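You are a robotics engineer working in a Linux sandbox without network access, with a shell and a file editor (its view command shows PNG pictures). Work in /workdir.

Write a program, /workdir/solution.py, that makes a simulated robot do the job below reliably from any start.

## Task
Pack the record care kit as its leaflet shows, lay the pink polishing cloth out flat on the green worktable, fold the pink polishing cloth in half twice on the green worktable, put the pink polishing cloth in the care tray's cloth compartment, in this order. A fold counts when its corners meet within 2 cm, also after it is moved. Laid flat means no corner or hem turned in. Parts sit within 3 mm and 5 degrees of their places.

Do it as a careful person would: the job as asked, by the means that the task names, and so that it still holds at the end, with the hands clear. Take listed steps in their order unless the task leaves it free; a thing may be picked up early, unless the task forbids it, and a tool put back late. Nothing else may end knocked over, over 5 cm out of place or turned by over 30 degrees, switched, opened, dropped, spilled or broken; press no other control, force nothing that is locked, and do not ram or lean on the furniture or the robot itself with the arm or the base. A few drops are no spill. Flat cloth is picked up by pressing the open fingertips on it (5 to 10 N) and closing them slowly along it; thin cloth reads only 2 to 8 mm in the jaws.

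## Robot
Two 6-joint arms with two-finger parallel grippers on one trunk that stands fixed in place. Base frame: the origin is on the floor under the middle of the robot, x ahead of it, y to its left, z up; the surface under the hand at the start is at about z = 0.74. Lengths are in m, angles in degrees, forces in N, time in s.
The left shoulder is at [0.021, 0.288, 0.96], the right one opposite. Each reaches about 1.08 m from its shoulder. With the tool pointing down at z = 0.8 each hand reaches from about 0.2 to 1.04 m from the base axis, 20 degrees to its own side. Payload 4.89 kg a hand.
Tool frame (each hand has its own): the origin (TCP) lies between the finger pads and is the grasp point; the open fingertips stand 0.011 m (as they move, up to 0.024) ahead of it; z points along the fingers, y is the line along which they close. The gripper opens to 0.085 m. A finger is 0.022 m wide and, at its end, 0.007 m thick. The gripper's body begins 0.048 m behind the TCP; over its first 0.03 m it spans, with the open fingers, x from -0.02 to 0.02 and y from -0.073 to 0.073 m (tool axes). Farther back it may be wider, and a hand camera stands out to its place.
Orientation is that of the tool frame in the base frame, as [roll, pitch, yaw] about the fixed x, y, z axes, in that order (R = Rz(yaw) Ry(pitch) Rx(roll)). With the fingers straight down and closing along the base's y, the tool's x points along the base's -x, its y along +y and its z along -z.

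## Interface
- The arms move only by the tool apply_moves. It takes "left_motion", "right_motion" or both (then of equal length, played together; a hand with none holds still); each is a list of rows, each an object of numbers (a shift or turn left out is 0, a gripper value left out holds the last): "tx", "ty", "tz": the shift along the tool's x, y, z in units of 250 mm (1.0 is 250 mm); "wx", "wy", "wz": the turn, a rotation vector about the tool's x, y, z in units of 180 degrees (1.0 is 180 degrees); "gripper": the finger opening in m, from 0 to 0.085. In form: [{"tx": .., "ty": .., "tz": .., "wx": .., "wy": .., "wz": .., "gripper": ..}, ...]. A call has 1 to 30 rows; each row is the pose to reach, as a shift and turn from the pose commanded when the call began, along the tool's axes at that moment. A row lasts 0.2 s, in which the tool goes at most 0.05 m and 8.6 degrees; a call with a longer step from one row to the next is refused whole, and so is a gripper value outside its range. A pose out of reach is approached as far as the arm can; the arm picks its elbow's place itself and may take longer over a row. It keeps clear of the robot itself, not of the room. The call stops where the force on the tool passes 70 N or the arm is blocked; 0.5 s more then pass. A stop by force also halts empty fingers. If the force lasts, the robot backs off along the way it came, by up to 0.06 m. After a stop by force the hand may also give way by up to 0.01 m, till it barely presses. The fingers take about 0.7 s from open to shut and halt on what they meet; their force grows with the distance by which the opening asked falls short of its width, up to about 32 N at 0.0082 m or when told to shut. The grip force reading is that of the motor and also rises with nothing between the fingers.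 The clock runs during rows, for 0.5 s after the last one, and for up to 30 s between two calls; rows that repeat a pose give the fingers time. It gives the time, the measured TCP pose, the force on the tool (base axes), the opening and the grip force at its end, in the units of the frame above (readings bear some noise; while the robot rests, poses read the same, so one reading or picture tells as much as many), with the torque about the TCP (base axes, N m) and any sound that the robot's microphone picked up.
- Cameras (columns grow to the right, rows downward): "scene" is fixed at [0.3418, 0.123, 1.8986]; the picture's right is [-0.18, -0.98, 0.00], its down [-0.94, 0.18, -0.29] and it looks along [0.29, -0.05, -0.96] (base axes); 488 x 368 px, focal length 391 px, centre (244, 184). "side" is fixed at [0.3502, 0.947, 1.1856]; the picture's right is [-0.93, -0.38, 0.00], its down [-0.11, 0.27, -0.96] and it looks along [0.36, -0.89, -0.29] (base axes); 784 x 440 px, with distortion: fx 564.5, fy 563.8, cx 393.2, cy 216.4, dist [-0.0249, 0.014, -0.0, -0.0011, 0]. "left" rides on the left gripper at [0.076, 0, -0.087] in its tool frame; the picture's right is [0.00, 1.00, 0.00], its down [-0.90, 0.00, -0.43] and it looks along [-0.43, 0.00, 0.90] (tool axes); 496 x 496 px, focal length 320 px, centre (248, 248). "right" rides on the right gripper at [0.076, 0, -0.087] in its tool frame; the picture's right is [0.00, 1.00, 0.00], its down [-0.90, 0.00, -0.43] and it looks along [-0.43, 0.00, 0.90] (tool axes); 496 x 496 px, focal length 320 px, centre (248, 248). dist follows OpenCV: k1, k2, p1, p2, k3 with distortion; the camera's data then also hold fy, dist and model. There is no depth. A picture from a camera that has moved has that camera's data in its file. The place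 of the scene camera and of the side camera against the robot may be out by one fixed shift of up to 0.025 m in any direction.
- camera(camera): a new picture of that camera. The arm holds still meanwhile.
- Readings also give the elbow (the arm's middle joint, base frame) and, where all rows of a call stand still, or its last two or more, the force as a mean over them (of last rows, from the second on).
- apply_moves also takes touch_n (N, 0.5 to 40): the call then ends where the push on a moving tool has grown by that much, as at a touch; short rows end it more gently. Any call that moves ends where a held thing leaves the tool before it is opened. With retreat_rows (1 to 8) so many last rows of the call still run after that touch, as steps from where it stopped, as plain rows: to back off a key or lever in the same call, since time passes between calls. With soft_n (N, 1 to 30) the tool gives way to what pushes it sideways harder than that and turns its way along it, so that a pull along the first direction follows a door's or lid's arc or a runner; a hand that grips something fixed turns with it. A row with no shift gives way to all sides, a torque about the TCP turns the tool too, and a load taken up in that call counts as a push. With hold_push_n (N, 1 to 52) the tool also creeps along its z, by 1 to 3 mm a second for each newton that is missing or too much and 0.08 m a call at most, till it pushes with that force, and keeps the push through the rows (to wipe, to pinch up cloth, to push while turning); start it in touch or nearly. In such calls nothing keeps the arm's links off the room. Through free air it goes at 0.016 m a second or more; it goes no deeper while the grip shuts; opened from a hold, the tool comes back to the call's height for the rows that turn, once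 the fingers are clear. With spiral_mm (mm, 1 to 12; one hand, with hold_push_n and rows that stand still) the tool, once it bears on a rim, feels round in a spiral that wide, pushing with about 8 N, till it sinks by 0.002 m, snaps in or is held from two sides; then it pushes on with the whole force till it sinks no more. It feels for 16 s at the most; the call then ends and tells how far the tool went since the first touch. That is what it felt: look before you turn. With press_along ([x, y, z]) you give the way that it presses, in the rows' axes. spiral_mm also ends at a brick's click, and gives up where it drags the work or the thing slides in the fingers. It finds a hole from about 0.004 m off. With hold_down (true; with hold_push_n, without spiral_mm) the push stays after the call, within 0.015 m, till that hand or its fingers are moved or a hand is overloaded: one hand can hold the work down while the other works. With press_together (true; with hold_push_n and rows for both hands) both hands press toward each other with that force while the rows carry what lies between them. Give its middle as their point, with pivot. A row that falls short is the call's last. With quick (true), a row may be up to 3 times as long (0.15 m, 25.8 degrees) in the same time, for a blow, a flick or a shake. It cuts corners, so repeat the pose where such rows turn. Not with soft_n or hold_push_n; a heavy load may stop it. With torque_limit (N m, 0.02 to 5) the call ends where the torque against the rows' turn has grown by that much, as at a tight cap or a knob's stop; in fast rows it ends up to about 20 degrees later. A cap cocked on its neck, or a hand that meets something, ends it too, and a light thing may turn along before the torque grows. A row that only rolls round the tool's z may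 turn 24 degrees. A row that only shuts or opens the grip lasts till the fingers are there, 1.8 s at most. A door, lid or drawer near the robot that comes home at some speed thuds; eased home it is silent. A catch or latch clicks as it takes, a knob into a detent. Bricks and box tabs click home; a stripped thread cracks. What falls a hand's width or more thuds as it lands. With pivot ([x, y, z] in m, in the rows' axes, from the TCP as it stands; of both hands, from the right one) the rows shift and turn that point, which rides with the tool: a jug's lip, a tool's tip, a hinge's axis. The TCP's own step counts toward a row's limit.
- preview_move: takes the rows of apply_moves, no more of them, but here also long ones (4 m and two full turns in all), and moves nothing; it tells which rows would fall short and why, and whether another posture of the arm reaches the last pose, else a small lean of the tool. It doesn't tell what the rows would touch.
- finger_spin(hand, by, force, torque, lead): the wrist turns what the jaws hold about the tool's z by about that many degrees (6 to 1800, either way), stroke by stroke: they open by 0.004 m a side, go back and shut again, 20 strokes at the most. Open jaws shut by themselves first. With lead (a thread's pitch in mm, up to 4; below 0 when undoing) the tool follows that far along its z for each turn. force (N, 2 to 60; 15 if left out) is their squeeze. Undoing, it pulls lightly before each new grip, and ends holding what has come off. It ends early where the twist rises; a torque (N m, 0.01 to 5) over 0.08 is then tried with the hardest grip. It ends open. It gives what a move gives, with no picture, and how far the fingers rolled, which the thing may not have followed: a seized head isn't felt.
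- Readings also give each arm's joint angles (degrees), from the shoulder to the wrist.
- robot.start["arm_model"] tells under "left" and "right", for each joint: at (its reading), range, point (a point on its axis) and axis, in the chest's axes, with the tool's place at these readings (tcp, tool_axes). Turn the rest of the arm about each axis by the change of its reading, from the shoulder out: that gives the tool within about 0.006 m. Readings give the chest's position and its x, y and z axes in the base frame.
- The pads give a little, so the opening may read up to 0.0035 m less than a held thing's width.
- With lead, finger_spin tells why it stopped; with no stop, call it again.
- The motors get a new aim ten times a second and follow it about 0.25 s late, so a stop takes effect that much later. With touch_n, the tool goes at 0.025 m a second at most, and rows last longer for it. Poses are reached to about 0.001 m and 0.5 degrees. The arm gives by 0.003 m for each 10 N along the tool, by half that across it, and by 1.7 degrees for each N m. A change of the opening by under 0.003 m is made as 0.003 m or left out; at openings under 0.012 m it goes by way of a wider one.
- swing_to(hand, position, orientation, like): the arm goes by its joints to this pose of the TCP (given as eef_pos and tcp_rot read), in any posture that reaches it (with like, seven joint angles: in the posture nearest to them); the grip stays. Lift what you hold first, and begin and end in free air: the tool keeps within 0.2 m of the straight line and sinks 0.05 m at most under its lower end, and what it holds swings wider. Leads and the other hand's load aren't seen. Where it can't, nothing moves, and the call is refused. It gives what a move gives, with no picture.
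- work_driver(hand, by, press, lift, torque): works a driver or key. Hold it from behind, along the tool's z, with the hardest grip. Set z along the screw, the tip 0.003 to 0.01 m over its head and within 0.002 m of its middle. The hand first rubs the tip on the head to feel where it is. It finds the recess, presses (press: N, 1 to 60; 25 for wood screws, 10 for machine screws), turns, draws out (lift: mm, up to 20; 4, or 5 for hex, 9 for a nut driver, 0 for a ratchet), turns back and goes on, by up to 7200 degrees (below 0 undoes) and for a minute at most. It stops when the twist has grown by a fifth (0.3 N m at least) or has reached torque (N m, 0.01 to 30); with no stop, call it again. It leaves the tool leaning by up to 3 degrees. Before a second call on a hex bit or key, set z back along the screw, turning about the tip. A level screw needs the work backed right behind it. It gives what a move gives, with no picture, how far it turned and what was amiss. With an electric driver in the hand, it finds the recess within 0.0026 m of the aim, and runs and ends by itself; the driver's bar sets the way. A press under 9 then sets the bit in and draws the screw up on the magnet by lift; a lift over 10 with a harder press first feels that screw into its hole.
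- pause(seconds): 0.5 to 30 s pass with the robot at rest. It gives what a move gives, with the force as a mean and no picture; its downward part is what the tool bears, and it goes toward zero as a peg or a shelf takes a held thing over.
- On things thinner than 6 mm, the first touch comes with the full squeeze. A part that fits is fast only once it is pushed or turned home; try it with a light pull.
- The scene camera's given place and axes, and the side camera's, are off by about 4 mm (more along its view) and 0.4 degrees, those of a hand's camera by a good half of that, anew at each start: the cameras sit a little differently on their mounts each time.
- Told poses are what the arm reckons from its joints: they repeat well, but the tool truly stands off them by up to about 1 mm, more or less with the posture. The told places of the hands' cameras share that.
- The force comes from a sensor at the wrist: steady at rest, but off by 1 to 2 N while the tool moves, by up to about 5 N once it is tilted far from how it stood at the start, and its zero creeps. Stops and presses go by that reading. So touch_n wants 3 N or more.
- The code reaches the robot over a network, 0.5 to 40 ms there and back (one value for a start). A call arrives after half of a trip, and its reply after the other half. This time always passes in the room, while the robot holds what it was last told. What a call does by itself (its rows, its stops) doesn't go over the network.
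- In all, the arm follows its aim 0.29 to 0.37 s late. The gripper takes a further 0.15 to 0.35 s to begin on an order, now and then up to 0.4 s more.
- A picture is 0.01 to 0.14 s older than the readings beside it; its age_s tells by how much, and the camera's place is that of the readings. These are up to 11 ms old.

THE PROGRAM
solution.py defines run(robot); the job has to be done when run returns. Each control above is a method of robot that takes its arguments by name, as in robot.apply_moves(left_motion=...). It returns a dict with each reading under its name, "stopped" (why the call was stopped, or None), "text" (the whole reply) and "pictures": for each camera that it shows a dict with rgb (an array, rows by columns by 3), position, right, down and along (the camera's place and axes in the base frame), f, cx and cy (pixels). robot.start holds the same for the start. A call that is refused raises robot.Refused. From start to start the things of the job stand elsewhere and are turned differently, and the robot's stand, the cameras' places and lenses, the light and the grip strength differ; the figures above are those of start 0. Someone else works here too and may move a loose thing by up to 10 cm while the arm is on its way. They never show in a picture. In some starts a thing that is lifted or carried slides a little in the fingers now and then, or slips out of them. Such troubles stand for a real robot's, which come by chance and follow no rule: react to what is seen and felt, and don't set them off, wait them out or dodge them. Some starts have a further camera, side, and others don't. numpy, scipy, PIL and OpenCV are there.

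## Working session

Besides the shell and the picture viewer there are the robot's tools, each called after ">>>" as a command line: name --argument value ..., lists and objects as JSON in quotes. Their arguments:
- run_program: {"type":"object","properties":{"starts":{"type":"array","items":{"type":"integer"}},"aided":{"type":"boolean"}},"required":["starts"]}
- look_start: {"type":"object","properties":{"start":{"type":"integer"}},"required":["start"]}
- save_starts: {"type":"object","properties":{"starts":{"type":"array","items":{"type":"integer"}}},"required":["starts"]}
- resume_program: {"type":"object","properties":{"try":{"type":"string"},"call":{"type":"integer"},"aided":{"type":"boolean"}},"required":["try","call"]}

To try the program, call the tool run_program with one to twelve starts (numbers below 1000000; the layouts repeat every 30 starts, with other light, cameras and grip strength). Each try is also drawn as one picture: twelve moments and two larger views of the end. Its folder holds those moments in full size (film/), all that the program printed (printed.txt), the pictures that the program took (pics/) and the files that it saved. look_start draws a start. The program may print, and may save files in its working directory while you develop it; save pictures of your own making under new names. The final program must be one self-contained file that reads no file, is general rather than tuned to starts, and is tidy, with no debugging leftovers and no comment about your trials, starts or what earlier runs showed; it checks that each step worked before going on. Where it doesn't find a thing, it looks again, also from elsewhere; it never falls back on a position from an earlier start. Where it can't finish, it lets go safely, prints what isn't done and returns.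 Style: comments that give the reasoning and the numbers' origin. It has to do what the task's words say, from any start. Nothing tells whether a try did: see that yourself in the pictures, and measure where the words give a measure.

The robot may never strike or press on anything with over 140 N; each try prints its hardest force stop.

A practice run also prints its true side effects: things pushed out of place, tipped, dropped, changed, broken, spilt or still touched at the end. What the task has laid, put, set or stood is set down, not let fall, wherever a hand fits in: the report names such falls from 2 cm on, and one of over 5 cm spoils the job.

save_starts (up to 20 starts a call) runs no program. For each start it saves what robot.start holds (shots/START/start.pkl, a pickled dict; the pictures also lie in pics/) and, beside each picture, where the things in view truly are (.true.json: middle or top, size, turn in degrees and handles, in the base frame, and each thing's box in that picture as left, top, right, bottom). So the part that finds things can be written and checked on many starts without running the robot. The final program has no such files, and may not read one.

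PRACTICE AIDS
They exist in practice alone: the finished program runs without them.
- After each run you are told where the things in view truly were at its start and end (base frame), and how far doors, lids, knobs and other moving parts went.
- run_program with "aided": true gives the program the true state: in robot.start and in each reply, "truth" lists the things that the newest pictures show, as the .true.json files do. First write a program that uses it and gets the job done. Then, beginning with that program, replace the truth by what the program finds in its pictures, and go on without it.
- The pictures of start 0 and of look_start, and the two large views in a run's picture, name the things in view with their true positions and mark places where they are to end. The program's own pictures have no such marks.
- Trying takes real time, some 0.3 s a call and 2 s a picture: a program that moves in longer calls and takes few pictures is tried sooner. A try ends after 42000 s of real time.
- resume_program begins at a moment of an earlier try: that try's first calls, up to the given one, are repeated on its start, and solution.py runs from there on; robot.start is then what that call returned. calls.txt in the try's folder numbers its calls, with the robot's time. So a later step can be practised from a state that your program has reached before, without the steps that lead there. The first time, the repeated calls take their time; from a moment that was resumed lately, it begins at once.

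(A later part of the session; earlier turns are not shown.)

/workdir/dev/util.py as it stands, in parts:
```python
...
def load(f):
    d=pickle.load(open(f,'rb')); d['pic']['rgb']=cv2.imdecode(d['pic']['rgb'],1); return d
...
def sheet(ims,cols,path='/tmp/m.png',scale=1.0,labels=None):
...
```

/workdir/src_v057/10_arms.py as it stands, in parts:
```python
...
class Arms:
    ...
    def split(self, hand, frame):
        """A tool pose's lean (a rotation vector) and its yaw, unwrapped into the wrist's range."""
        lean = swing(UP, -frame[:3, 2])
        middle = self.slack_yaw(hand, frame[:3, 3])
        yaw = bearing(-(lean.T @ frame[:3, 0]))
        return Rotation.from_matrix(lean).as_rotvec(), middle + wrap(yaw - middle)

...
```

```bash
cd /workdir && python dev/sl.py 058
```

```text
058 242 g 58 3.2 | strip    0   -5   -1    1 | gath   23   19   30   32 | hz    0   -7  -11   -4 hx    0    7  -11  -20 | end    5   -0  -12 lat  -14  -21   -9 | err 21 0.058 {'edge': 'near', 'low': False}
058 247 g 67 3.8 | strip   -1   -5    6    2 | gath   30   20   27   33 | hz    0  -18  -26   -9 hx    0    1  -13  -18 | end   16   13   -8 lat  -16  -13   -1 | err 27 0.066 {'edge': 'near', 'low': False}
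058 271 g 58 3.6 | strip   -2   -4    5    4 | gath   31   31   17   23 | hz    0   -3  -35  -16 hx    0    2  -15   -9 | end    0   26    1 lat   -2  -23   -8 | err 35 0.058 {'edge': 'near', 'low': False}
058 277 g 58 3.1 | strip    1   -3    3    1 | gath   32   31   25   25 | hz    0   -3  -40  -35 hx    0   -7  -38  -36 | end   -5   20    2 lat   -9  -15  -13 | err 25 0.058 {'edge': 'near', 'low': False}
058 301 g 58 3.2 | strip   -1   -4    3    3 | gath   31   29   17   21 | hz    0   -5  -32  -19 hx    0   -1  -10  -15 | end    0   24    4 lat   -3  -22  -12 | err 33 0.058 {'edge': 'right', 'low': True}
058 307 g 59 4.3 | strip    1   -2   -0   -0 | gath   18   16   22   35 | hz    0   -6   -7   11 hx    0    4   -9  -23 | end    2   -2  -22 lat   -4  -17   -5 | err 24 0.058 {'edge': 'near', 'low': False}
058 331 g 66 4.0 | strip    1   -2    2    1 | gath   31   32   35   39 | hz    0   -5  -32   -6 hx    0    4  -10  -22 | end   -0   25   -8 lat   -5  -27    0 | err 43 0.066 {'edge': 'right', 'low': False}
058 361 g 66 3.6 | strip   -2   -5    6    4 | gath   31   29   23   36 | hz    0   -4  -32   -6 hx    0   -8  -28  -17 | end   -1   25   -8 lat   -4  -29    2 | err 46 0.066 {'edge': 'near', 'low': False}
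058 733 g 66 3.6 | strip   -1  -13    8    2 | gath   32   25   20   34 | hz    0   -2  -30   -7 hx    0   -8  -18  -20 | end   -3   17  -12 lat   -7  -32   -1 | err 43 0.066 {'edge': 'near', 'low': False}
058 763 g 58 4.0 | strip    3   -5    2   -2 | gath   20   17   24   30 | hz    0   -1   -8   13 hx    0   -2  -18  -21 | end    1   -3  -24 lat   -8   -7    6 | err 29 0.058 {'edge': 'right', 'low': False}
058 793 g 66 4.1 | strip    1   -6    6    0 | gath   33   20   26   31 | hz    0  -16  -26  -10 hx    0    7  -12  -21 | end   15   15   -5 lat  -18  -16   -1 | err 28 0.066 {'edge': 'near', 'low': False}
058 823 g 58 3.1 | strip    1  -11    6    0 | gath   17   14   23   35 | hz    0  -18  -23    4 hx    0  -12  -27  -32 | end   13   15  -14 lat  -20  -16    1 | err 35 0.058 {'edge': 'right', 'low': False}
```

```bash
cd /workdir && for v in 040 046 049; do echo == $v; grep -n -A22 "def fold_twice" src_v$v/66_fold.py | cut -c1-170; done; ls runs | sed 's/_start.*//' | sort | uniq -c | tail -25
```

```text
== 040
51:    def fold_twice(self, cloth):
52-        """Double the strip from the middles of its long sides: its fold on the right, its hems on the left.
53-
54-        A pinch takes only the layer that it touches. So the right hand first draws the upper layer back,
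55-        and the left one, leaning, sets the edges of its pads on the lip of the lower layer that then shows.
56-        """
57-        out = cloth.axis(LEFT)
58-        heading, way = bearing(out), left_of(out)
59-        lip, fold = cloth.edge(out) - 0.0145 * out, cloth.edge(-out) + 0.017 * out
60-        left = self.pinches("left", heading - 180, [(lip, FOLD_OPENINGS[0])], 16 * out)
61-        right = self.pinches("right", heading, [(fold, FOLD_OPENINGS[0])])
62-        laid = left and right and self.approach(left=left[0], right=right[0]) and self.set_down(right=right[0])
63-        if laid:
64-            self.rub(["right"], -LIP * out, 6.0, hold_down=True)
65-            if self.set_down(left=left[0]):
66-                self.close(HANDS)
67-            laid = self.holds(*HANDS) and self.lift(HANDS, 0.03) and self.has_both_layers(lip, out)
68-            laid = laid and self.lay_doubled(heading, heading, way, self.spot + 0.12 * way)
69-        self.let_go(*HANDS)
70-        return laid
71-
72-    def has_both_layers(self, lip, out):
73-        self.bench.look("left")
== 046
50:    def fold_twice(self, cloth):
51-        """Double the strip from the middles of its long sides: its fold on the right, its hems on the left.
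52-
53-        The pads overhang the edges, so that both layers rise. The right hand leans off to leave the wrists room.
54-        """
55-        out = cloth.axis(LEFT)
56-        heading, way = bearing(out), left_of(out)
57-        hems, fold = cloth.edge(out) - 0.005 * out, cloth.edge(-out) + 0.009 * out
58-        left = self.pinches("left", heading - 180, [(hems, opening) for opening in FOLD_OPENINGS])
59-        right = self.pinches("right", heading, [(fold, opening) for opening in FOLD_OPENINGS], -5 * out)
60-        if self.take(FIRM_PRESS, left=left, right=right):
61-            self.lay_doubled(heading, heading, way, self.spot + 0.075 * way)
62-        self.let_go(*HANDS)
63-
64-    def plan_stowing(self, tip, out):
65-        """A hand, its pinches, its yaw and its turn, and the way along which it lays the cloth into the tray."""
66-        ways = sorted(toward(bearing(self.bench.tray[:2, 0]) + 45 + 90 * np.arange(4)).T, key=lambda way: -way @ out)
67-        for hand, way in itertools.product(("right", "left"), ways):
68-            turn, end = wrap(bearing(way) - bearing(out)), self.bay + STOW_REACH * way
69-            for yaw in self.yaws_for(hand, tip, bearing(-out), end, turn):
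70-                pinches = self.pinches(hand, yaw, [(tip - depth * out, opening) for depth, opening in END_PINCHES])
71-                if pinches and self.is_clear(hand, with_tip(level(end, POCKET_FLOOR + 0.008), yaw + turn), 0.045):
72-                    return hand, pinches, yaw, turn, way
== 049
57:    def fold_twice(self, cloth):
58-        """Double the strip from the middles of its long sides: its fold on the right, its hems on the left.
59-
60-        The pads overhang the edges, so that both layers rise. The right hand leans off to leave the wrists room.
61-        """
62-        out = cloth.axis(LEFT)
63-        heading, way = bearing(out), left_of(out)
64-        hems, fold = cloth.edge(out) - 0.005 * out, cloth.edge(-out) + 0.009 * out
65-        left = self.pinches("left", heading - 180, [(hems, opening) for opening in FOLD_OPENINGS])
66-        right = self.pinches("right", heading, [(fold, opening) for opening in FOLD_OPENINGS], -5 * out)
67-        if self.take(firmly=True, left=left, right=right):
68-            self.lay_doubled(heading, heading, way, self.spot + 0.075 * way, drag=0.125)
69-        self.let_go(*HANDS)
70-
71-    def plan_stowing(self, tip, out):
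72-        """A hand, its pinches, its yaw and its turn, and the way along which it lays the cloth into the tray."""
73-        # The cloth comes in over one of the tray's outer corners, where it brushes no part.
74-        ways = sorted(toward(bearing(self.bench.tray[:2, 0]) + np.array([-45, 45])).T, key=lambda way: -way @ out)
75-        for hand, way in itertools.product(("right", "left"), ways):
76-            turn, end = wrap(bearing(way) - bearing(out)), self.bay + STOW_REACH * way
77-            for yaw in self.yaws_for(hand, tip, bearing(-out), end, turn):
78-                pinches = self.pinches(hand, yaw, [(tip - depth * out, opening) for depth, opening in END_PINCHES])
79-                if pinches and self.is_clear(hand, with_tip(level(end, POCKET_FLOOR + 0.008), yaw + turn), 0.045):
     12 035
     12 036
     12 037
      1 038
      1 039
     12 040
      1 041
      1 042
      1 043
      1 044
      1 045
     12 046
      1 047
      1 048
     12 049
      1 050
      1 051
      1 052
     12 053
     12 054
     12 055
     12 056
     12 057
     12 058
      1 mock
```

```bash
cd /workdir && for r in 049 053 054 055 056; do python dev/sl.py $r 2>/dev/null | cut -c1-175; done
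```

```text
/049 30 g 46 2.5 | strip   -4   -9    6    1 | gath   16   17   19   20 | hz    0  -29  -29   -2 hx    0  -22  -39  -45 | end   20   20  -23 lat  -48  -30    9 | err 73 0.03 (
/049 32 g 47 6.0 | strip    0    0   -1    1 | gath   16   16   17   16 | hz    0   -6   -8   -6 hx    0    1  -13  -18 | end    4   -0   -6 lat   -2   -4    2 | err 13 0.085 
/049 34 g 46 3.6 | strip   -1   -5    2    3 | gath   15   14   19   22 | hz    0   -4   -6   -2 hx    0    2  -15  -22 | end    1   -2  -11 lat   -3   -3    2 | err 13 0.03 (
/049 36 g 46 4.1 | strip   -5   -1    2    4 | gath   16   16   19   20 | hz    0   -9   -9   -9 hx    0   -5  -21  -23 | end    5    1   -3 lat    4    2    5 | err 9 0.085 (
/049 40 g 46 4.4 | strip   -4   -5    1    3 | gath   15   14   19   21 | hz    0  -10  -13  -14 hx    0  -16  -37  -41 | end    3    2   -7 lat   -4   -5   -1 | err 21 0.03 (
/049 46 g 46 2.3 | strip   -3    0    2    2 | gath   14   13   19   19 | hz    0  -30  -30   -8 hx    0  -30  -41  -25 | end   31   13    0 lat  -28  -51    4 | err 57 0.03 (
/049 50 g 46 2.8 | strip    0   -2    3   -9 | gath   19   16   13   14 | hz    0   -4  -32   -8 hx    0  -23  -17  -25 | end   -5   22   -4 lat    4  -17   -7 | err 35 0.03 (
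/053 63 g 46 3.6 | strip   -1  -18    4    2 | gath   18   19   19   22 | hz    0    4  -11   -5 hx    0   -9  -34  -37 | end  -12    0   -9 lat  -21   -3    2 | err 24 (0.021
/053 65 g 46 2.6 | strip    0   -7    3    1 | gath   17   15   21   25 | hz    0   -2   -8   15 hx    0   -9  -32  -41 | end   -1   -2  -29 lat   -4   -1   16 | err 34 (0.021
/053 68 g 46 2.4 | strip   -2   -7    2    2 | gath   14   14   19   23 | hz    0  -53  -53  -11 hx    0  -21  -61  -29 | end   46   48  -23 lat  -75  -68   13 | err 113 (0.02
/053 73 g 46 2.4 | strip    2  -10    6   -1 | gath   18    9   21   22 | hz    0  -19  -29   -6 hx    0  -12  -20  -46 | end   13   17  -13 lat  -19  -16   -3 | err 33 (0.021
054 103 g 46 2.7 | strip    3  -10    4   -2 | gath   23    8    7   20 | hz    0  -26  -26   -5 hx    0  -40  -56  -28 | end   35   37   -4 lat  -62  -57   -1 | err 72 0.007 
054 111 g 46 2.7 | strip    0  -10    5    2 | gath   22   21   24   26 | hz    0  -24  -30   -7 hx    0    3  -37  -36 | end   20   26   -3 lat  -37  -39   -1 | err 48 0.007 
054 111 g 46 2.4 | strip    1   -3    2   -2 | gath   24   20   21   22 | hz    0  -33  -33   -7 hx    0  -31  -40  -43 | end   31   32   -8 lat  -46  -49    3 | err 66 0.007 
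054 114 g 46 2.4 | strip    2   -2    3   -1 | gath   23   18   20   24 | hz    0  -22  -22    6 hx    0  -15  -54  -24 | end   42   15  -35 lat  -72  -57   17 | err 118 0.011
054 133 g 46 2.7 | strip    0  -13    8    1 | gath   24   10   14   26 | hz    0  -25  -25   -3 hx    0  -20  -34  -22 | end   34   32   -5 lat  -58  -48   -2 | err 68 0.007 
054 133 g 46 2.7 | strip   -1   -3    1    1 | gath   21   18   22   24 | hz    0  -26  -32   -7 hx    0  -30  -38  -24 | end   21   19  -10 lat  -27  -26    8 | err 47 0.007 
054 163 g 46 2.8 | strip    1  -12    6    0 | gath   24    9   16   26 | hz    0  -26  -28   -5 hx    0  -12  -36  -27 | end   24   24   -7 lat  -41  -34    2 | err 53 0.011 
054 193 g 46 2.9 | strip   -0   -4    3    1 | gath   21   19   21   24 | hz    0  -24  -24   -3 hx    0   -7  -18  -21 | end   28   25   -8 lat  -45  -34    2 | err 59 0.007 
054 223 g 46 2.3 | strip    3   -9    2   -2 | gath   23   15   16   20 | hz    0  -25  -25   -2 hx    0  -42  -65  -29 | end   31   30   -7 lat  -54  -39    3 | err 68 0.007 
054 253 g 46 2.8 | strip    1  -12    8    1 | gath   24    9   16   26 | hz    0  -23  -26   -5 hx    0  -11  -34  -30 | end   22   23   -8 lat  -41  -33    2 | err 53 0.007 
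/054 91 g 46 2.9 | strip    1   -2    3    2 | gath   21   20   20   24 | hz    0  -26  -26   -4 hx    0  -20  -34  -16 | end   28   26   -8 lat  -42  -42    2 | err 57 0.011 
/054 92 g 46 2.9 | strip    5   -8    3   -6 | gath   24   18   15   19 | hz    0  -18  -18    9 hx    0  -32  -48  -32 | end   36   37  -33 lat  -68  -62   16 | err 109 0.007
/054 97 g 46 3.3 | strip    1   -2    1   -0 | gath   24   22   26   28 | hz    0  -16  -13   -6 hx    0    4  -10  -17 | end   11    2   -8 lat  -10   -3   -1 | err 21 0.011 
055 121 g 64 4.0 | strip -118 -116  118  118 | gath    4    4   13   14 | hz    0   -4 -213 -205 hx    0    0  -60  -63 | end    4  -13  -28 lat   -7   17   23 | err 45  
055 141 g 64 2.4 | strip -118 -123  123  120 | gath    5    3   12   13 | hz    0  -14 -212 -199 hx    0  -18  -55  -63 | end   -5    7   -2 lat  -10   19   19 | err 31 slow 
055 144 g 74 2.9 | strip -114 -118  117  116 | gath    6    7   13   13 | hz    0  -11 -215 -178 hx    0   -8  -45  -92 | end    2    9  -23 lat  -14   29   32 | err 53 slow d
055 171 g 64 2.9 | strip -120 -124  125  122 | gath    1    4   18   19 | hz    0  -51 -230 -187 hx    0   16  -35  -55 | end  -70  -29  -91 lat  -26   32   80 | err 121  
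055 201 g 64 2.9 | strip -116 -118  117  107 | gath    8    2   13   13 | hz    0  -25 -241 -216 hx    0    2  -18  -12 | end  -19   24  -11 lat  -12   -3   -7 | err 44 slow 
055 283 g 74 2.3 | strip -116 -126  124  116 | gath    9   -2   16   19 | hz    0  -22 -241 -208 hx    0    7  -21  -37 | end    4   -2  -40 lat  -13   18   46 | err 73 slow d
055 313 g 74 2.7 | strip -115 -120  115  114 | gath    7    5    5    9 | hz    0  -13 -218 -188 hx    0   -3  -20  -38 | end   -8    7  -22 lat  -13   -3   34 | err 49 slow d
055 343 g 74 2.3 | strip -114 -120  121  116 | gath    4    5   10   13 | hz    0    1 -247 -203 hx    0  -13  -26  -23 | end  -14   14  -29 lat   -7   -3   23 | err 50 slow d
055 373 g 64 2.9 | strip -118 -122  117   57 | gath   -1   -1   11   11 | hz    0  -21 -226 -204 hx    0   -3  -22  -36 | end   -4  -48  -70 lat   -6    8   19 | err 72 slow 
055 403 g 75 2.6 | strip -114 -128  122  115 | gath    6   -4   14   15 | hz    0   -1 -239 -192 hx    0   -2   10  -16 | end  -72   19  -56 lat -126  -96   27 | err 154  deep
055 433 g 64 3.1 | strip -120 -128  120  121 | gath    7   -4    1    2 | hz    0   -2 -241 -222 hx    0   -5  -33  -43 | end   -6   -7  -51 lat   -5    4   36 | err 63  
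055 463 g 64 1.6 | strip -122 -127  126  122 | gath    5    1    5    6 | hz    0  -77 -252 -225 hx    0   36   -9  -78 | end  -61   17  -73 lat  -42  -14   17 | err 95  
056 122 g 66 4.3 | strip    1   -5    3    1 | gath   32   30   27   32 | hz    0   -2  -29  -11 hx    0    2  -17  -17 | end   -1   14   -7 lat   -3  -14   -0 | err 25 {'w': 
056 127 g 80 4.0 | strip   -1  -17    2    1 | gath   33   32   23   33 | hz    0    5  -26   -8 hx    0   -0  -20  -30 | end   -2   12  -10 lat   -1  -13   -1 | err 26 {'w': 
056 151 g 80 4.0 | strip    1   -5    3    3 | gath   32   29   24   33 | hz    0   -3  -22   -7 hx    0   -2  -18  -20 | end   -1   11   -7 lat   -2  -11   -0 | err 21 {'w': 
056 152 g 66 4.0 | strip    2   -4    3    0 | gath   32   30   26   31 | hz    0   -7  -23   -7 hx    0    1  -14  -14 | end    2   13   -7 lat   -6  -16   -2 | err 24 {'w': 
056 157 g 81 4.2 | strip    1   -3    1    1 | gath   34   31   37   39 | hz    0   -2   -4   -3 hx    0    1  -11  -23 | end    0   -3  -31 lat   -2   -5    2 | err 32 {'w': 
056 231 g 81 4.0 | strip    3    0   -0   -1 | gath   35   33   32   51 | hz    0   -3  -11    7 hx    0    1  -17  -21 | end   -1   -3  -22 lat   -3    1    9 | err 25 {'w': 
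056 261 g 81 4.0 | strip    1   -3    3    2 | gath   31   29   26   33 | hz    0   -5  -23   -5 hx    0    2  -14  -21 | end   -1    9  -15 lat   -2  -18   -0 | err 29 {'w': 
056 493 g 47 2.3 | strip    3  -10    5   -1 | gath   18    8    9   40 | hz    0  -16  -19   -6 hx    0   -9  -28  -25 | end   14   16   -3 lat  -18  -13   -3 | err 23 {'w': 
056 523 g 46 2.9 | strip    2  -11    5   -0 | gath   17    5    8   19 | hz    0  -15  -26  -10 hx    0   -9  -37  -30 | end   10   14   -8 lat  -18  -17   -3 | err 26 {'w': 
056 553 g 46 2.7 | strip    3  -12    6   -1 | gath   19    4    4   16 | hz    0   -6  -22   -5 hx    0   -6  -45  -19 | end    3   29  -14 lat  -13  -36    3 | err 58 {'w': 
056 583 g 46 2.4 | strip    1  -12    7    0 | gath   18    5    6   18 | hz    0  -16  -19   -3 hx    0   -6  -24  -14 | end   14   16   -8 lat  -20  -14   -2 | err 29 {'w': 
```

```bash
cd /workdir && for v in 055 057; do echo == $v; grep -n -A34 "def fold_twice" src_v$v/66_fold.py | cut -c1-170; done; grep -n -B2 -A25 "fold_twice" runs/049_start32/log.txt | cut -c1-200 | head -60; cat dev/shim.py | head -70
```

```text
== 055
134:    def fold_twice(self, cloth):
135-        """Fold the strip's near half under its far half, so that the held end is never turned over."""
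136-        along = cloth.axis(AHEAD)
137-        if self.take_end(cloth, along) and self.trail_strip(along):
138-            self.lay_over(along)
139-        self.let_go(*HANDS)
140-
141-    def plan_stowing(self, tip, out):
142-        """A hand, its pinches, its yaw and its turn, and the way along which it lays the cloth into the tray."""
143-        ways = sorted(toward(bearing(self.bench.tray[:2, 0]) + 45 + 90 * np.arange(4)).T, key=lambda way: -way @ out)
144-        for hand, way in itertools.product(("right", "left"), ways):
145-            turn, end = wrap(bearing(way) - bearing(out)), self.bay + STOW_REACH * way
146-            for yaw in self.yaws_for(hand, tip, bearing(-out), end, turn):
147-                pinches = self.pinches(hand, yaw, [(tip - depth * out, opening) for depth, opening in END_PINCHES])
148-                if pinches and self.is_clear(hand, with_tip(level(end, POCKET_FLOOR + 0.008), yaw + turn), 0.045):
149-                    return hand, pinches, yaw, turn, way
150-        return None
151-
152-    @property
153-    def bay(self):
154-        return apply(self.bench.tray, [CLOTH_BAY[0], 0, 0])[:2]
155-
156-    def stow(self, cloth):
157-        """Take the folded cloth astride its four loose corners, which can't part then, and lay it into the tray."""
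158-        out = unit(cloth.axis(AHEAD) + cloth.axis(LEFT))
159-        tip = cloth.tip(out)
160-        plan = self.plan_stowing(tip, out)
161-        if plan is None:
162-            return
163-        hand, pinches, yaw, turn, way = plan
164-        if self.take(**{hand: pinches}):
165-            # The corners rise on an arc about the far corner, so that the layers don't slide on one another.
166-            path = [self.reaching(hand, level(tip - back * out, TABLE_Z + z), yaw)
167-                    for back, z in ((0.03, 0.06), (0.08, 0.14), (0.10, 0.23), (0.10, 0.29))]
168-            start = self.bay + (STOW_REACH - 0.19) * way
== 057
96:    def fold_twice(self, cloth):
97-        """Carry the strip's far end over onto its near end."""
98-        along = cloth.axis(AHEAD)
99-        across = left_of(along)
100-        if self.take_end(cloth, along):
101-            tracks = {}
102-            for hand, side in SIDES.items():
103-                start, yaw, inward = self.tip(hand), self.yaw(hand), -side[1] * across
104-                goal = level(cloth.tip(-along - inward) + OVER["back"] * along + OVER["inside"] * inward,
105-                             TABLE_Z + OVER["height"])
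106-                pitch = next((pitch for pitch in range(OVER["lean"], 0, -3)
107-                              if self.arms.stretch(hand, with_tip(goal, yaw, -SPLAY * inward - pitch * along)) > 0.23), 0)
108-                tracks[hand] = [
109-                    self.reaching(hand, start + (goal - start) * (1 - np.cos(angle)) / 2 + OVER["arc"] * np.sin(angle) * UP,
110-                                  yaw + side[1] * OVER["yaw"] * angle / np.pi,
111-                                  -SPLAY * inward - pitch * angle / np.pi * along)
112-                    for angle in np.linspace(0, np.pi, 9)[1:]]
113-            self.place = cloth.middle - CLOTH_SIDE / 4 * along
114-            if self.arms.move(step=0.02, **{hand: track[:6] for hand, track in tracks.items()}):
115-                self.midway()
116-                self.arms.move(step=0.02, settle=2, **{hand: track[6:] for hand, track in tracks.items()})
117-                self.midway()
118-                self.arms.set_grip(left=0.045, right=0.045)
119-        self.let_go(*HANDS)
120-
121-    def midway(self):
122-        pass
123-
124-    def plan_stowing(self, tip, out):
125-        """A hand, its pinches, its yaw and its turn, and the way along which it lays the cloth into the tray."""
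126-        ways = sorted(toward(bearing(self.bench.tray[:2, 0]) + 45 + 90 * np.arange(4)).T, key=lambda way: -way @ out)
127-        for hand, way in itertools.product(("right", "left"), ways):
128-            turn, end = wrap(bearing(way) - bearing(out)), self.bay + STOW_REACH * way
129-            for yaw in self.yaws_for(hand, tip, bearing(-out), end, turn):
130-                pinches = self.pinches(hand, yaw, [(tip - depth * out, opening) for depth, opening in END_PINCHES])
187-CLOTH see 480,277,4 729,343,6 729,343,4 483,276,2 open 0.52 top 11 d 258 2 255 4 x 258 255
188-  OUT sides [127. 260. 128. 257.] span [133. 261.] area 0.511  True 761,219:0.76- 732,342:0.68*1 479,275:0.60*0 513,151:0.48-
189:> fold_twice 
190- [141] apply 13 {'quick': True} real 7/1422 t 232.6  ('l', [0.6043, 0.3867, 0.9206], [-179.8, 0.0, 104.7], [-0.8, 0.2, -0.1], 0.0216) ('r', [0.635, 0.1132, 0.9221], [179.8, 4.8, -75.4], [-0.1, -0.
191- [142] apply 3 {'quick': True} real 4/1426 t 233.8  ('l', [0.6046, 0.3075, 0.8615], [-179.9, 0.0, 104.3], [-0.1, 0.0, 0.1], 0.0464) ('r', [0.6343, 0.1931, 0.8619], [-179.9, 5.2, -75.8], [-0.2, -0.
192- [143] apply 4  real 4/1430 t 235.2  ('l', [0.6056, 0.3079, 0.7917], [-179.9, 0.1, 104.3], [0.2, 0.3, -0.4], 0.0464) ('r', [0.6346, 0.1929, 0.7926], [179.9, 5.2, -75.3], [0.2, -1.2, 0.7], 0.0464)
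193- [144] apply 4  real 13/1443 t 236.6  ('l', [0.6056, 0.3076, 0.765], [-179.9, 0.1, 104.3], [-0.7, 0.1, 1.6], 0.0467) ('r', [0.6347, 0.1928, 0.7655], [179.9, 5.2, -75.3], [-0.1, -0.4, 1.5], 0.0464)
194- [145] apply 3  real 20/1463 t 238.4  ('l', [0.6065, 0.308, 0.7642], [179.9, 0.2, 104.3], [-1.3, 0.9, 14.2], 0.0464) ('r', [0.6347, 0.1931, 0.763], [-180.0, 5.2, -75.3], [-0.6, -1.3, 6.9], 0.0467)
195- [146] apply 3  real 17/1479 t 239.6  ('l', [0.6064, 0.308, 0.7641], [179.8, 0.2, 104.3], [-1.7, 1.3, 16.3], 0.0467) ('r', [0.6352, 0.1935, 0.7627], [179.9, 4.8, -75.7], [-2.2, -2.5, 14.2], 0.0472
196- [147] apply 3  real 21/1500 t 240.7  ('l', [0.6064, 0.308, 0.764], [179.8, 0.2, 104.3], [-2.0, 1.4, 19.1], 0.0472) ('r', [0.6353, 0.1936, 0.7626], [179.9, 4.8, -75.7], [-2.8, -1.5, 16.0], 0.0476)
197- [148] apply 8  real 181/1681 t 248.5  ('l', [0.6067, 0.3073, 0.7671], [179.7, 0.2, 104.5], [2.6, -1.0, 12.7], 0.0064) ('r', [0.6364, 0.1939, 0.7653], [-179.5, 4.9, -75.7], [-1.3, -3.6, 22.5], 0.0
198- [149] apply 2  real 19/1700 t 249.5  ('l', [0.6064, 0.3073, 0.7777], [179.7, 0.2, 104.6], [0.2, -0.3, -0.4], 0.006) ('r', [0.6361, 0.1938, 0.7757], [-179.6, 4.9, -75.7], [-0.1, -0.3, 0.5], 0.0032
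199: [150] pic v032 left fold_twice:
200-CLOTH taken 496,281,4 713,339,6 714,339,5 499,281,2 open 0.46 top 29 d 225 1 223 4 x 226 222
201- [151] apply 2  real 15/1715 t 250.5  ('l', [0.6062, 0.3072, 0.7976], [179.8, 0.2, 104.6], [-0.4, -0.1, -0.5], 0.006) ('r', [0.6361, 0.1936, 0.796], [-179.6, 4.9, -75.7], [-0.4, 0.0, 0.7], 0.0032)
202: [152] pic v033 left fold_twice:
203-  PINCH l 606,307 g47 lean0 -> 6.0; r 636,196 g46 lean5 -> 3.2;
204-< take  -> True
205- [153] apply 12  real 43/1760 t 253.6  ('l', [0.7515, 0.3437, 0.8957], [149.5, 0.3, 104.5], [-1.8, 1.2, 0.5], 0.0048) ('r', [0.7808, 0.2292, 0.896], [-149.3, 4.5, -74.8], [-1.1, 1.2, -0.6], 0.0032
206: [154] pic v034 side fold_twice:
207-CLOTH hanging 760,347,20 778,351,26 780,347,20 767,342,18 open 0.08 top 150 d 19 7 14 9 x 20 16
208-  GRIP l:1/110 r:1/160 116 [-0.9684 -0.2492]
209- [155] apply 15  real 53/1814 t 257.2  ('l', [0.5219, 0.2845, 0.7685], [149.6, 0.3, 104.5], [-0.1, 2.0, 4.0], 0.0052) ('r', [0.5514, 0.1708, 0.7668], [-149.8, 4.6, -74.9], [0.3, 0.1, 0.9], 0.0036)
210-< drape (left,right),[-0.968 -0.249],0.113,0.125,30 -> True
211: [156] pic v035 scene fold_twice:
212-CLOTH letgo 637,319,1 643,319,8 647,318,9 644,315,1 open 0.26 top 21 d 9 4 9 8 x 13 8
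213- [157] apply 1  real 23/1838 t 258.6  ('l', [0.5217, 0.2845, 0.7671], [150.1, 0.2, 104.5], [-0.6, 2.1, 2.3], 0.0224) ('r', [0.5512, 0.1706, 0.7678], [-149.8, 4.6, -74.3], [-0.4, 1.2, 1.6], 0.0228)
214- [158] apply 2  real 7/1844 t 259.6  ('l', [0.4967, 0.2777, 0.8097], [150.1, 0.3, 104.6], [-1.2, 1.2, -0.1], 0.022) ('r', [0.5277, 0.1601, 0.8097], [-149.8, 4.6, -74.4], [0.6, 1.0, 0.2], 0.0224)
215:< fold_twice  -> None
216- [159] apply 2  real 5/1850 t 261.4  ('l', [0.497, 0.278, 0.8899], [150.1, 0.3, 104.5], [-1.5, 1.5, 0.0], 0.022) ('r', [0.5276, 0.1601, 0.89], [-149.8, 4.6, -74.4], [-0.3, 1.2, -0.5], 0.0224)
217- [160] apply 6 {'quick': True} real 5/1855 t 263.2  ('l', [0.4198, 0.6182, 1.0206], [179.9, -0.1, -179.9], [-0.5, -0.5, -0.5], 0.022)
218- [161] apply 13 {'quick': True} real 8/1862 t 266.4  ('r', [0.5865, 0.2046, 0.9785], [-179.9, -11.8, 64.7], [-0.2, -0.5, -0.1], 0.0853)
219- [162] pic v036 right 
220-CLOTH see 637,319,1 643,319,8 647,318,9 644,315,1 open 0.27 top 14 d 9 4 9 8 x 13 8
221-  OUT sides [127. 134. 130. 131.] span [131. 135.] area 0.262  True 677,194:0.69- 517,290:0.63- 647,319:0.59*2 549,163:0.45-
222-> put_away 
223- [163] apply 8 {'quick': True} real 5/1868 t 268.6  ('r', [0.7735, -0.1524, 0.9989], [179.9, -11.9, -180.0], [-0.6, -1.3, 1.1], 0.0853)
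224- [164] pic v037 right put_away:
225-> stow 
226- [165] apply 7 {'quick': True} real 6/1875 t 270.8  ('r', [0.5567, 0.177, 0.8573], [180.0, -0.1, -121.7], [-0.8, -1.0, 1.1], 0.0643)
227- [166] apply 4  real 4/1879 t 272.2  ('r', [0.5572, 0.1766, 0.7877], [180.0, -0.1, -121.8], [-0.5, -0.3, 0.5], 0.0643)
228- [167] apply 4  real 6/1885 t 273.6  ('r', [0.5575, 0.1766, 0.7606], [180.0, -0.1, -121.8], [0.1, -0.3, 0.7], 0.0643)
229- [168] apply 8 {'hold_push_n': 7.0} real 74/1959 t 281.8  ('r', [0.5575, 0.1765, 0.7639], [-179.9, 0.3, -121.8], [1.4, -1.1, 7.3], 0.0036)
230- [169] apply 2  real 13/1972 t 282.8  ('r', [0.5572, 0.1762, 0.771], [179.9, 0.2, -121.8], [0.2, -1.2, 1.0], 0.0032)
231-  PINCH r 557,176 g64 lean0 -> 3.2;
232-< take  -> True
233- [170] apply 26  real 68/2040 t 288.6  ('r', [0.8489, 0.0966, 0.9561], [-176.0, 17.5, -133.8], [-0.2, -0.4, 0.0], 0.0032)
234- [171] pic v038 side stow:
235-CLOTH hanging 834,124,60 902,147,88 897,144,78 856,138,62 open 0.13 top 225 d 77 12 44 26 x 69 54
236-  GRIP r:1/125 680 [-0.706  -0.7082]
237- [172] apply 15  real 48/2090 t 292.2  ('r', [0.6771, -0.0753, 0.7867], [-176.1, 0.0, -134.4], [-0.3, -1.0, 1.6], 0.0032)
238-< drape (right),[-0.706 -0.708],0.165,0.085 -> True
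239- [173] apply 7 {'hold_push_n': 4.0} real 31/2121 t 294.6  ('r', [0.6769, -0.0752, 0.7812], [-176.1, -0.1, -134.4], [-0.4, -1.2, 0.6], 0.0452)
240- [174] pic v039 scene stow:

# ---- development shim (not part of the final program)
import time as _time, pickle as _pickle, os as _os
np.set_printoptions(precision=4, suppress=True, linewidth=220)
_log = open('log.txt', 'w', buffering=1)
def log(*a): print(*a, file=_log)
TRUTH = {}
class Spy:
    """Wraps the robot: logs calls, keeps the truth, saves pictures with their data."""
    def __init__(s, robot):
        s._r = robot; s.Refused = robot.Refused; s.n = 0; s.t0 = _time.time(); s.tag = ''
        s.start = dict(robot.start); s.note(robot.start); s.last = s.start; s.calls = 0
        if 'left_eef_pos' not in s.start:
            s.start.update(robot.pause(seconds=0.5))
        if 'arm_model' not in s.start:
            s.start['arm_model'] = {'left': {'point': [[0.06, 0.42, 0]]}, 'right': {'point': [[0.06, -0.42, 0]]}}
        s.meta = []
    def note(s, r):
        for t in r.get('truth', []) or []: TRUTH[t['name']] = t
    def camera(s, camera):
        r = s._r.camera(camera=camera); s.note(r); s.calls += 1
        p = r['pictures'][camera]; s.n += 1
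        _pickle.dump(dict(pic={k: (cv2.imencode('.png', v)[1] if k == 'rgb' else v) for k, v in p.items()}, camera=camera, truth=r.get('truth'), all=dict(TRUTH), tag=s.tag,
                          last={k: v for k, v in s.last.items() if k not in ('pictures', 'truth', 'text')}), open('v%03d.pkl' % s.n, 'wb'))
        log(' [%d] pic v%03d' % (s.calls, s.n), camera, s.tag)
        return r
    def preview_move(s, **kw):
        r = s._r.preview_move(**kw); s.calls += 1
        if any('fall short' in k for k in r): log(' [%d] preview' % s.calls, r['text'].replace('\n', ' | ')[:300])
        return r
    def __getattr__(s, name):
        f = getattr(s._r, name)
        def call(**kw):
            t0 = _time.time(); r = f(**kw); s.last = r; s.calls += 1
            hs = [h for h in HANDS if h + '_motion' in kw] or HANDS
            n = len(kw.get(hs[0] + '_motion', []))
            log(' [%d]' % s.calls, name[:5], n, {k: v for k, v in kw.items() if 'motion' not in k} or '', 'real %.0f/%.0f' % (_time.time() - t0, _time.time() - s.t0), 't', r.get('time'), r['stopped'] or '',
                *[(h[0], r[h + '_eef_pos'], r[h + '_tcp_rot'], r[h + '_ft_force'], r[h + '_finger_gap']) for h in hs],
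                *[l for l in r['text'].split('\n') if not l.startswith(('time', 'left', 'right', 'chest', 'truth'))])
            return r
        return call
```

```bash
cd /workdir/dev && cat util.py | head -40 && cat sv.py && for s in 30 32 34 36 40 46 50; do grep -H "pic.*left fold_twice" ../runs/049_start$s/log.txt | head -2 | cut -c1-90; done; grep -H "pic.*left fold_twice" ../runs/058_start*/log.txt | cut -c1-90
```

```text
import pickle,glob,sys,numpy as np,cv2
def load(f):
    d=pickle.load(open(f,'rb')); d['pic']['rgb']=cv2.imdecode(d['pic']['rgb'],1); return d
def views(run): return [load(f) for f in sorted(glob.glob(f'/workdir/runs/{run}/v*.pkl'))]
def sheet(ims,cols,path='/tmp/m.png',scale=1.0,labels=None):
    h=max(i.shape[0] for i in ims); w=max(i.shape[1] for i in ims); rows=-(-len(ims)//cols)
    out=np.zeros((rows*h,cols*w,3),'u1')
    for k,i in enumerate(ims):
        i=np.ascontiguousarray(i if i.ndim==3 else np.dstack([i]*3)).astype('u1').copy()
        if labels: cv2.putText(i,str(labels[k]),(3,13),0,.45,(255,255,0),1)
        out[k//cols*h:k//cols*h+i.shape[0],k%cols*w:k%cols*w+i.shape[1]]=i
    if scale!=1: out=cv2.resize(out,None,fx=scale,fy=scale,interpolation=cv2.INTER_AREA if scale<1 else cv2.INTER_CUBIC)
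    cv2.imwrite(path,out[...,::-1])
"""sv.py cols RUN:n,n@x,y,z ... : crops round a point, SPAN metres wide"""
import sys,os; from util import *
ims=[];lab=[]
for a in sys.argv[2:]:
    a,at=a.split('@'); run,ns=a.split(':')
    for n in ns.split(','):
        p=load(f'/workdir/runs/{run}/v{int(n):03d}.pkl')['pic']; im=p['rgb']
        P=np.array([float(x) for x in at.split(',')])-p['position']; z=P@p['along']; x=p['cx']+p['f']*(P@p['right'])/z; y=p['cy']+p['f']*(P@p['down'])/z
        s=390/(float(os.environ.get('SPAN',.24))*p['f']/z)
        im=cv2.warpAffine(im,np.array([[s,0,195-s*x],[0,s,195-s*y]]),(390,390),flags=cv2.INTER_CUBIC)
        ims.append((255*(im/255.)**0.8).astype('u1')); lab.append(f'{run[4:]} v{n}')
sheet(ims,int(sys.argv[1]),labels=lab)
../runs/049_start30/log.txt: [177] pic v036 left fold_twice:
../runs/049_start30/log.txt: [179] pic v037 left fold_twice:
../runs/049_start32/log.txt: [150] pic v032 left fold_twice:
../runs/049_start32/log.txt: [152] pic v033 left fold_twice:
../runs/049_start34/log.txt: [123] pic v028 left fold_twice:
../runs/049_start34/log.txt: [125] pic v029 left fold_twice:
../runs/049_start36/log.txt: [130] pic v032 left fold_twice:
../runs/049_start36/log.txt: [132] pic v033 left fold_twice:
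../runs/049_start40/log.txt: [208] pic v040 left fold_twice:
../runs/049_start40/log.txt: [210] pic v041 left fold_twice:
../runs/049_start46/log.txt: [206] pic v040 left fold_twice:
../runs/049_start46/log.txt: [208] pic v041 left fold_twice:
../runs/049_start50/log.txt: [179] pic v035 left fold_twice:
../runs/049_start50/log.txt: [181] pic v036 left fold_twice:
../runs/058_start242/log.txt: [128] pic v028 left fold_twice:
../runs/058_start247/log.txt: [123] pic v028 left fold_twice:
../runs/058_start271/log.txt: [128] pic v030 left fold_twice:
../runs/058_start277/log.txt: [126] pic v029 left fold_twice:
../runs/058_start301/log.txt: [128] pic v030 left fold_twice:
../runs/058_start307/log.txt: [126] pic v029 left fold_twice:
../runs/058_start331/log.txt: [125] pic v029 left fold_twice:
../runs/058_start361/log.txt: [124] pic v029 left fold_twice:
../runs/058_start733/log.txt: [103] pic v025 left fold_twice:
../runs/058_start763/log.txt: [144] pic v031 left fold_twice:
../runs/058_start793/log.txt: [111] pic v027 left fold_twice:
../runs/058_start823/log.txt: [103] pic v025 left fold_twice:
```

```bash
cd /workdir/dev && cat > pc.py <<'E'
"""pc.py cols RUN:n ... : crops round the fingertips of the picture's own hand"""
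import sys,os; from util import *
ims=[];lab=[]
for a in sys.argv[2:]:
    run,n=a.split(':'); d=load(f'/workdir/runs/{run}/v{int(n):03d}.pkl'); im=d['pic']['rgb']
    c=im[255:435,158:338]; c=cv2.resize(c,(360,360),interpolation=cv2.INTER_CUBIC)
    g=c.astype(float); g=(g-np.percentile(g,1))/(np.percentile(g,99.5)-np.percentile(g,1))
    ims.append((255*np.clip(g,0,1)**0.8).astype('u1')); lab.append(f'{run} v{n}')
sheet(ims,int(sys.argv[1]),labels=lab)
E
python pc.py 4 049_start32:32 049_start34:28 049_start36:32 049_start40:40 049_start30:36 049_start46:40 049_start50:35 058_start242:28 058_start271:30 058_start331:29 058_start247:28 058_start307:29
```

```text
(no output)
```

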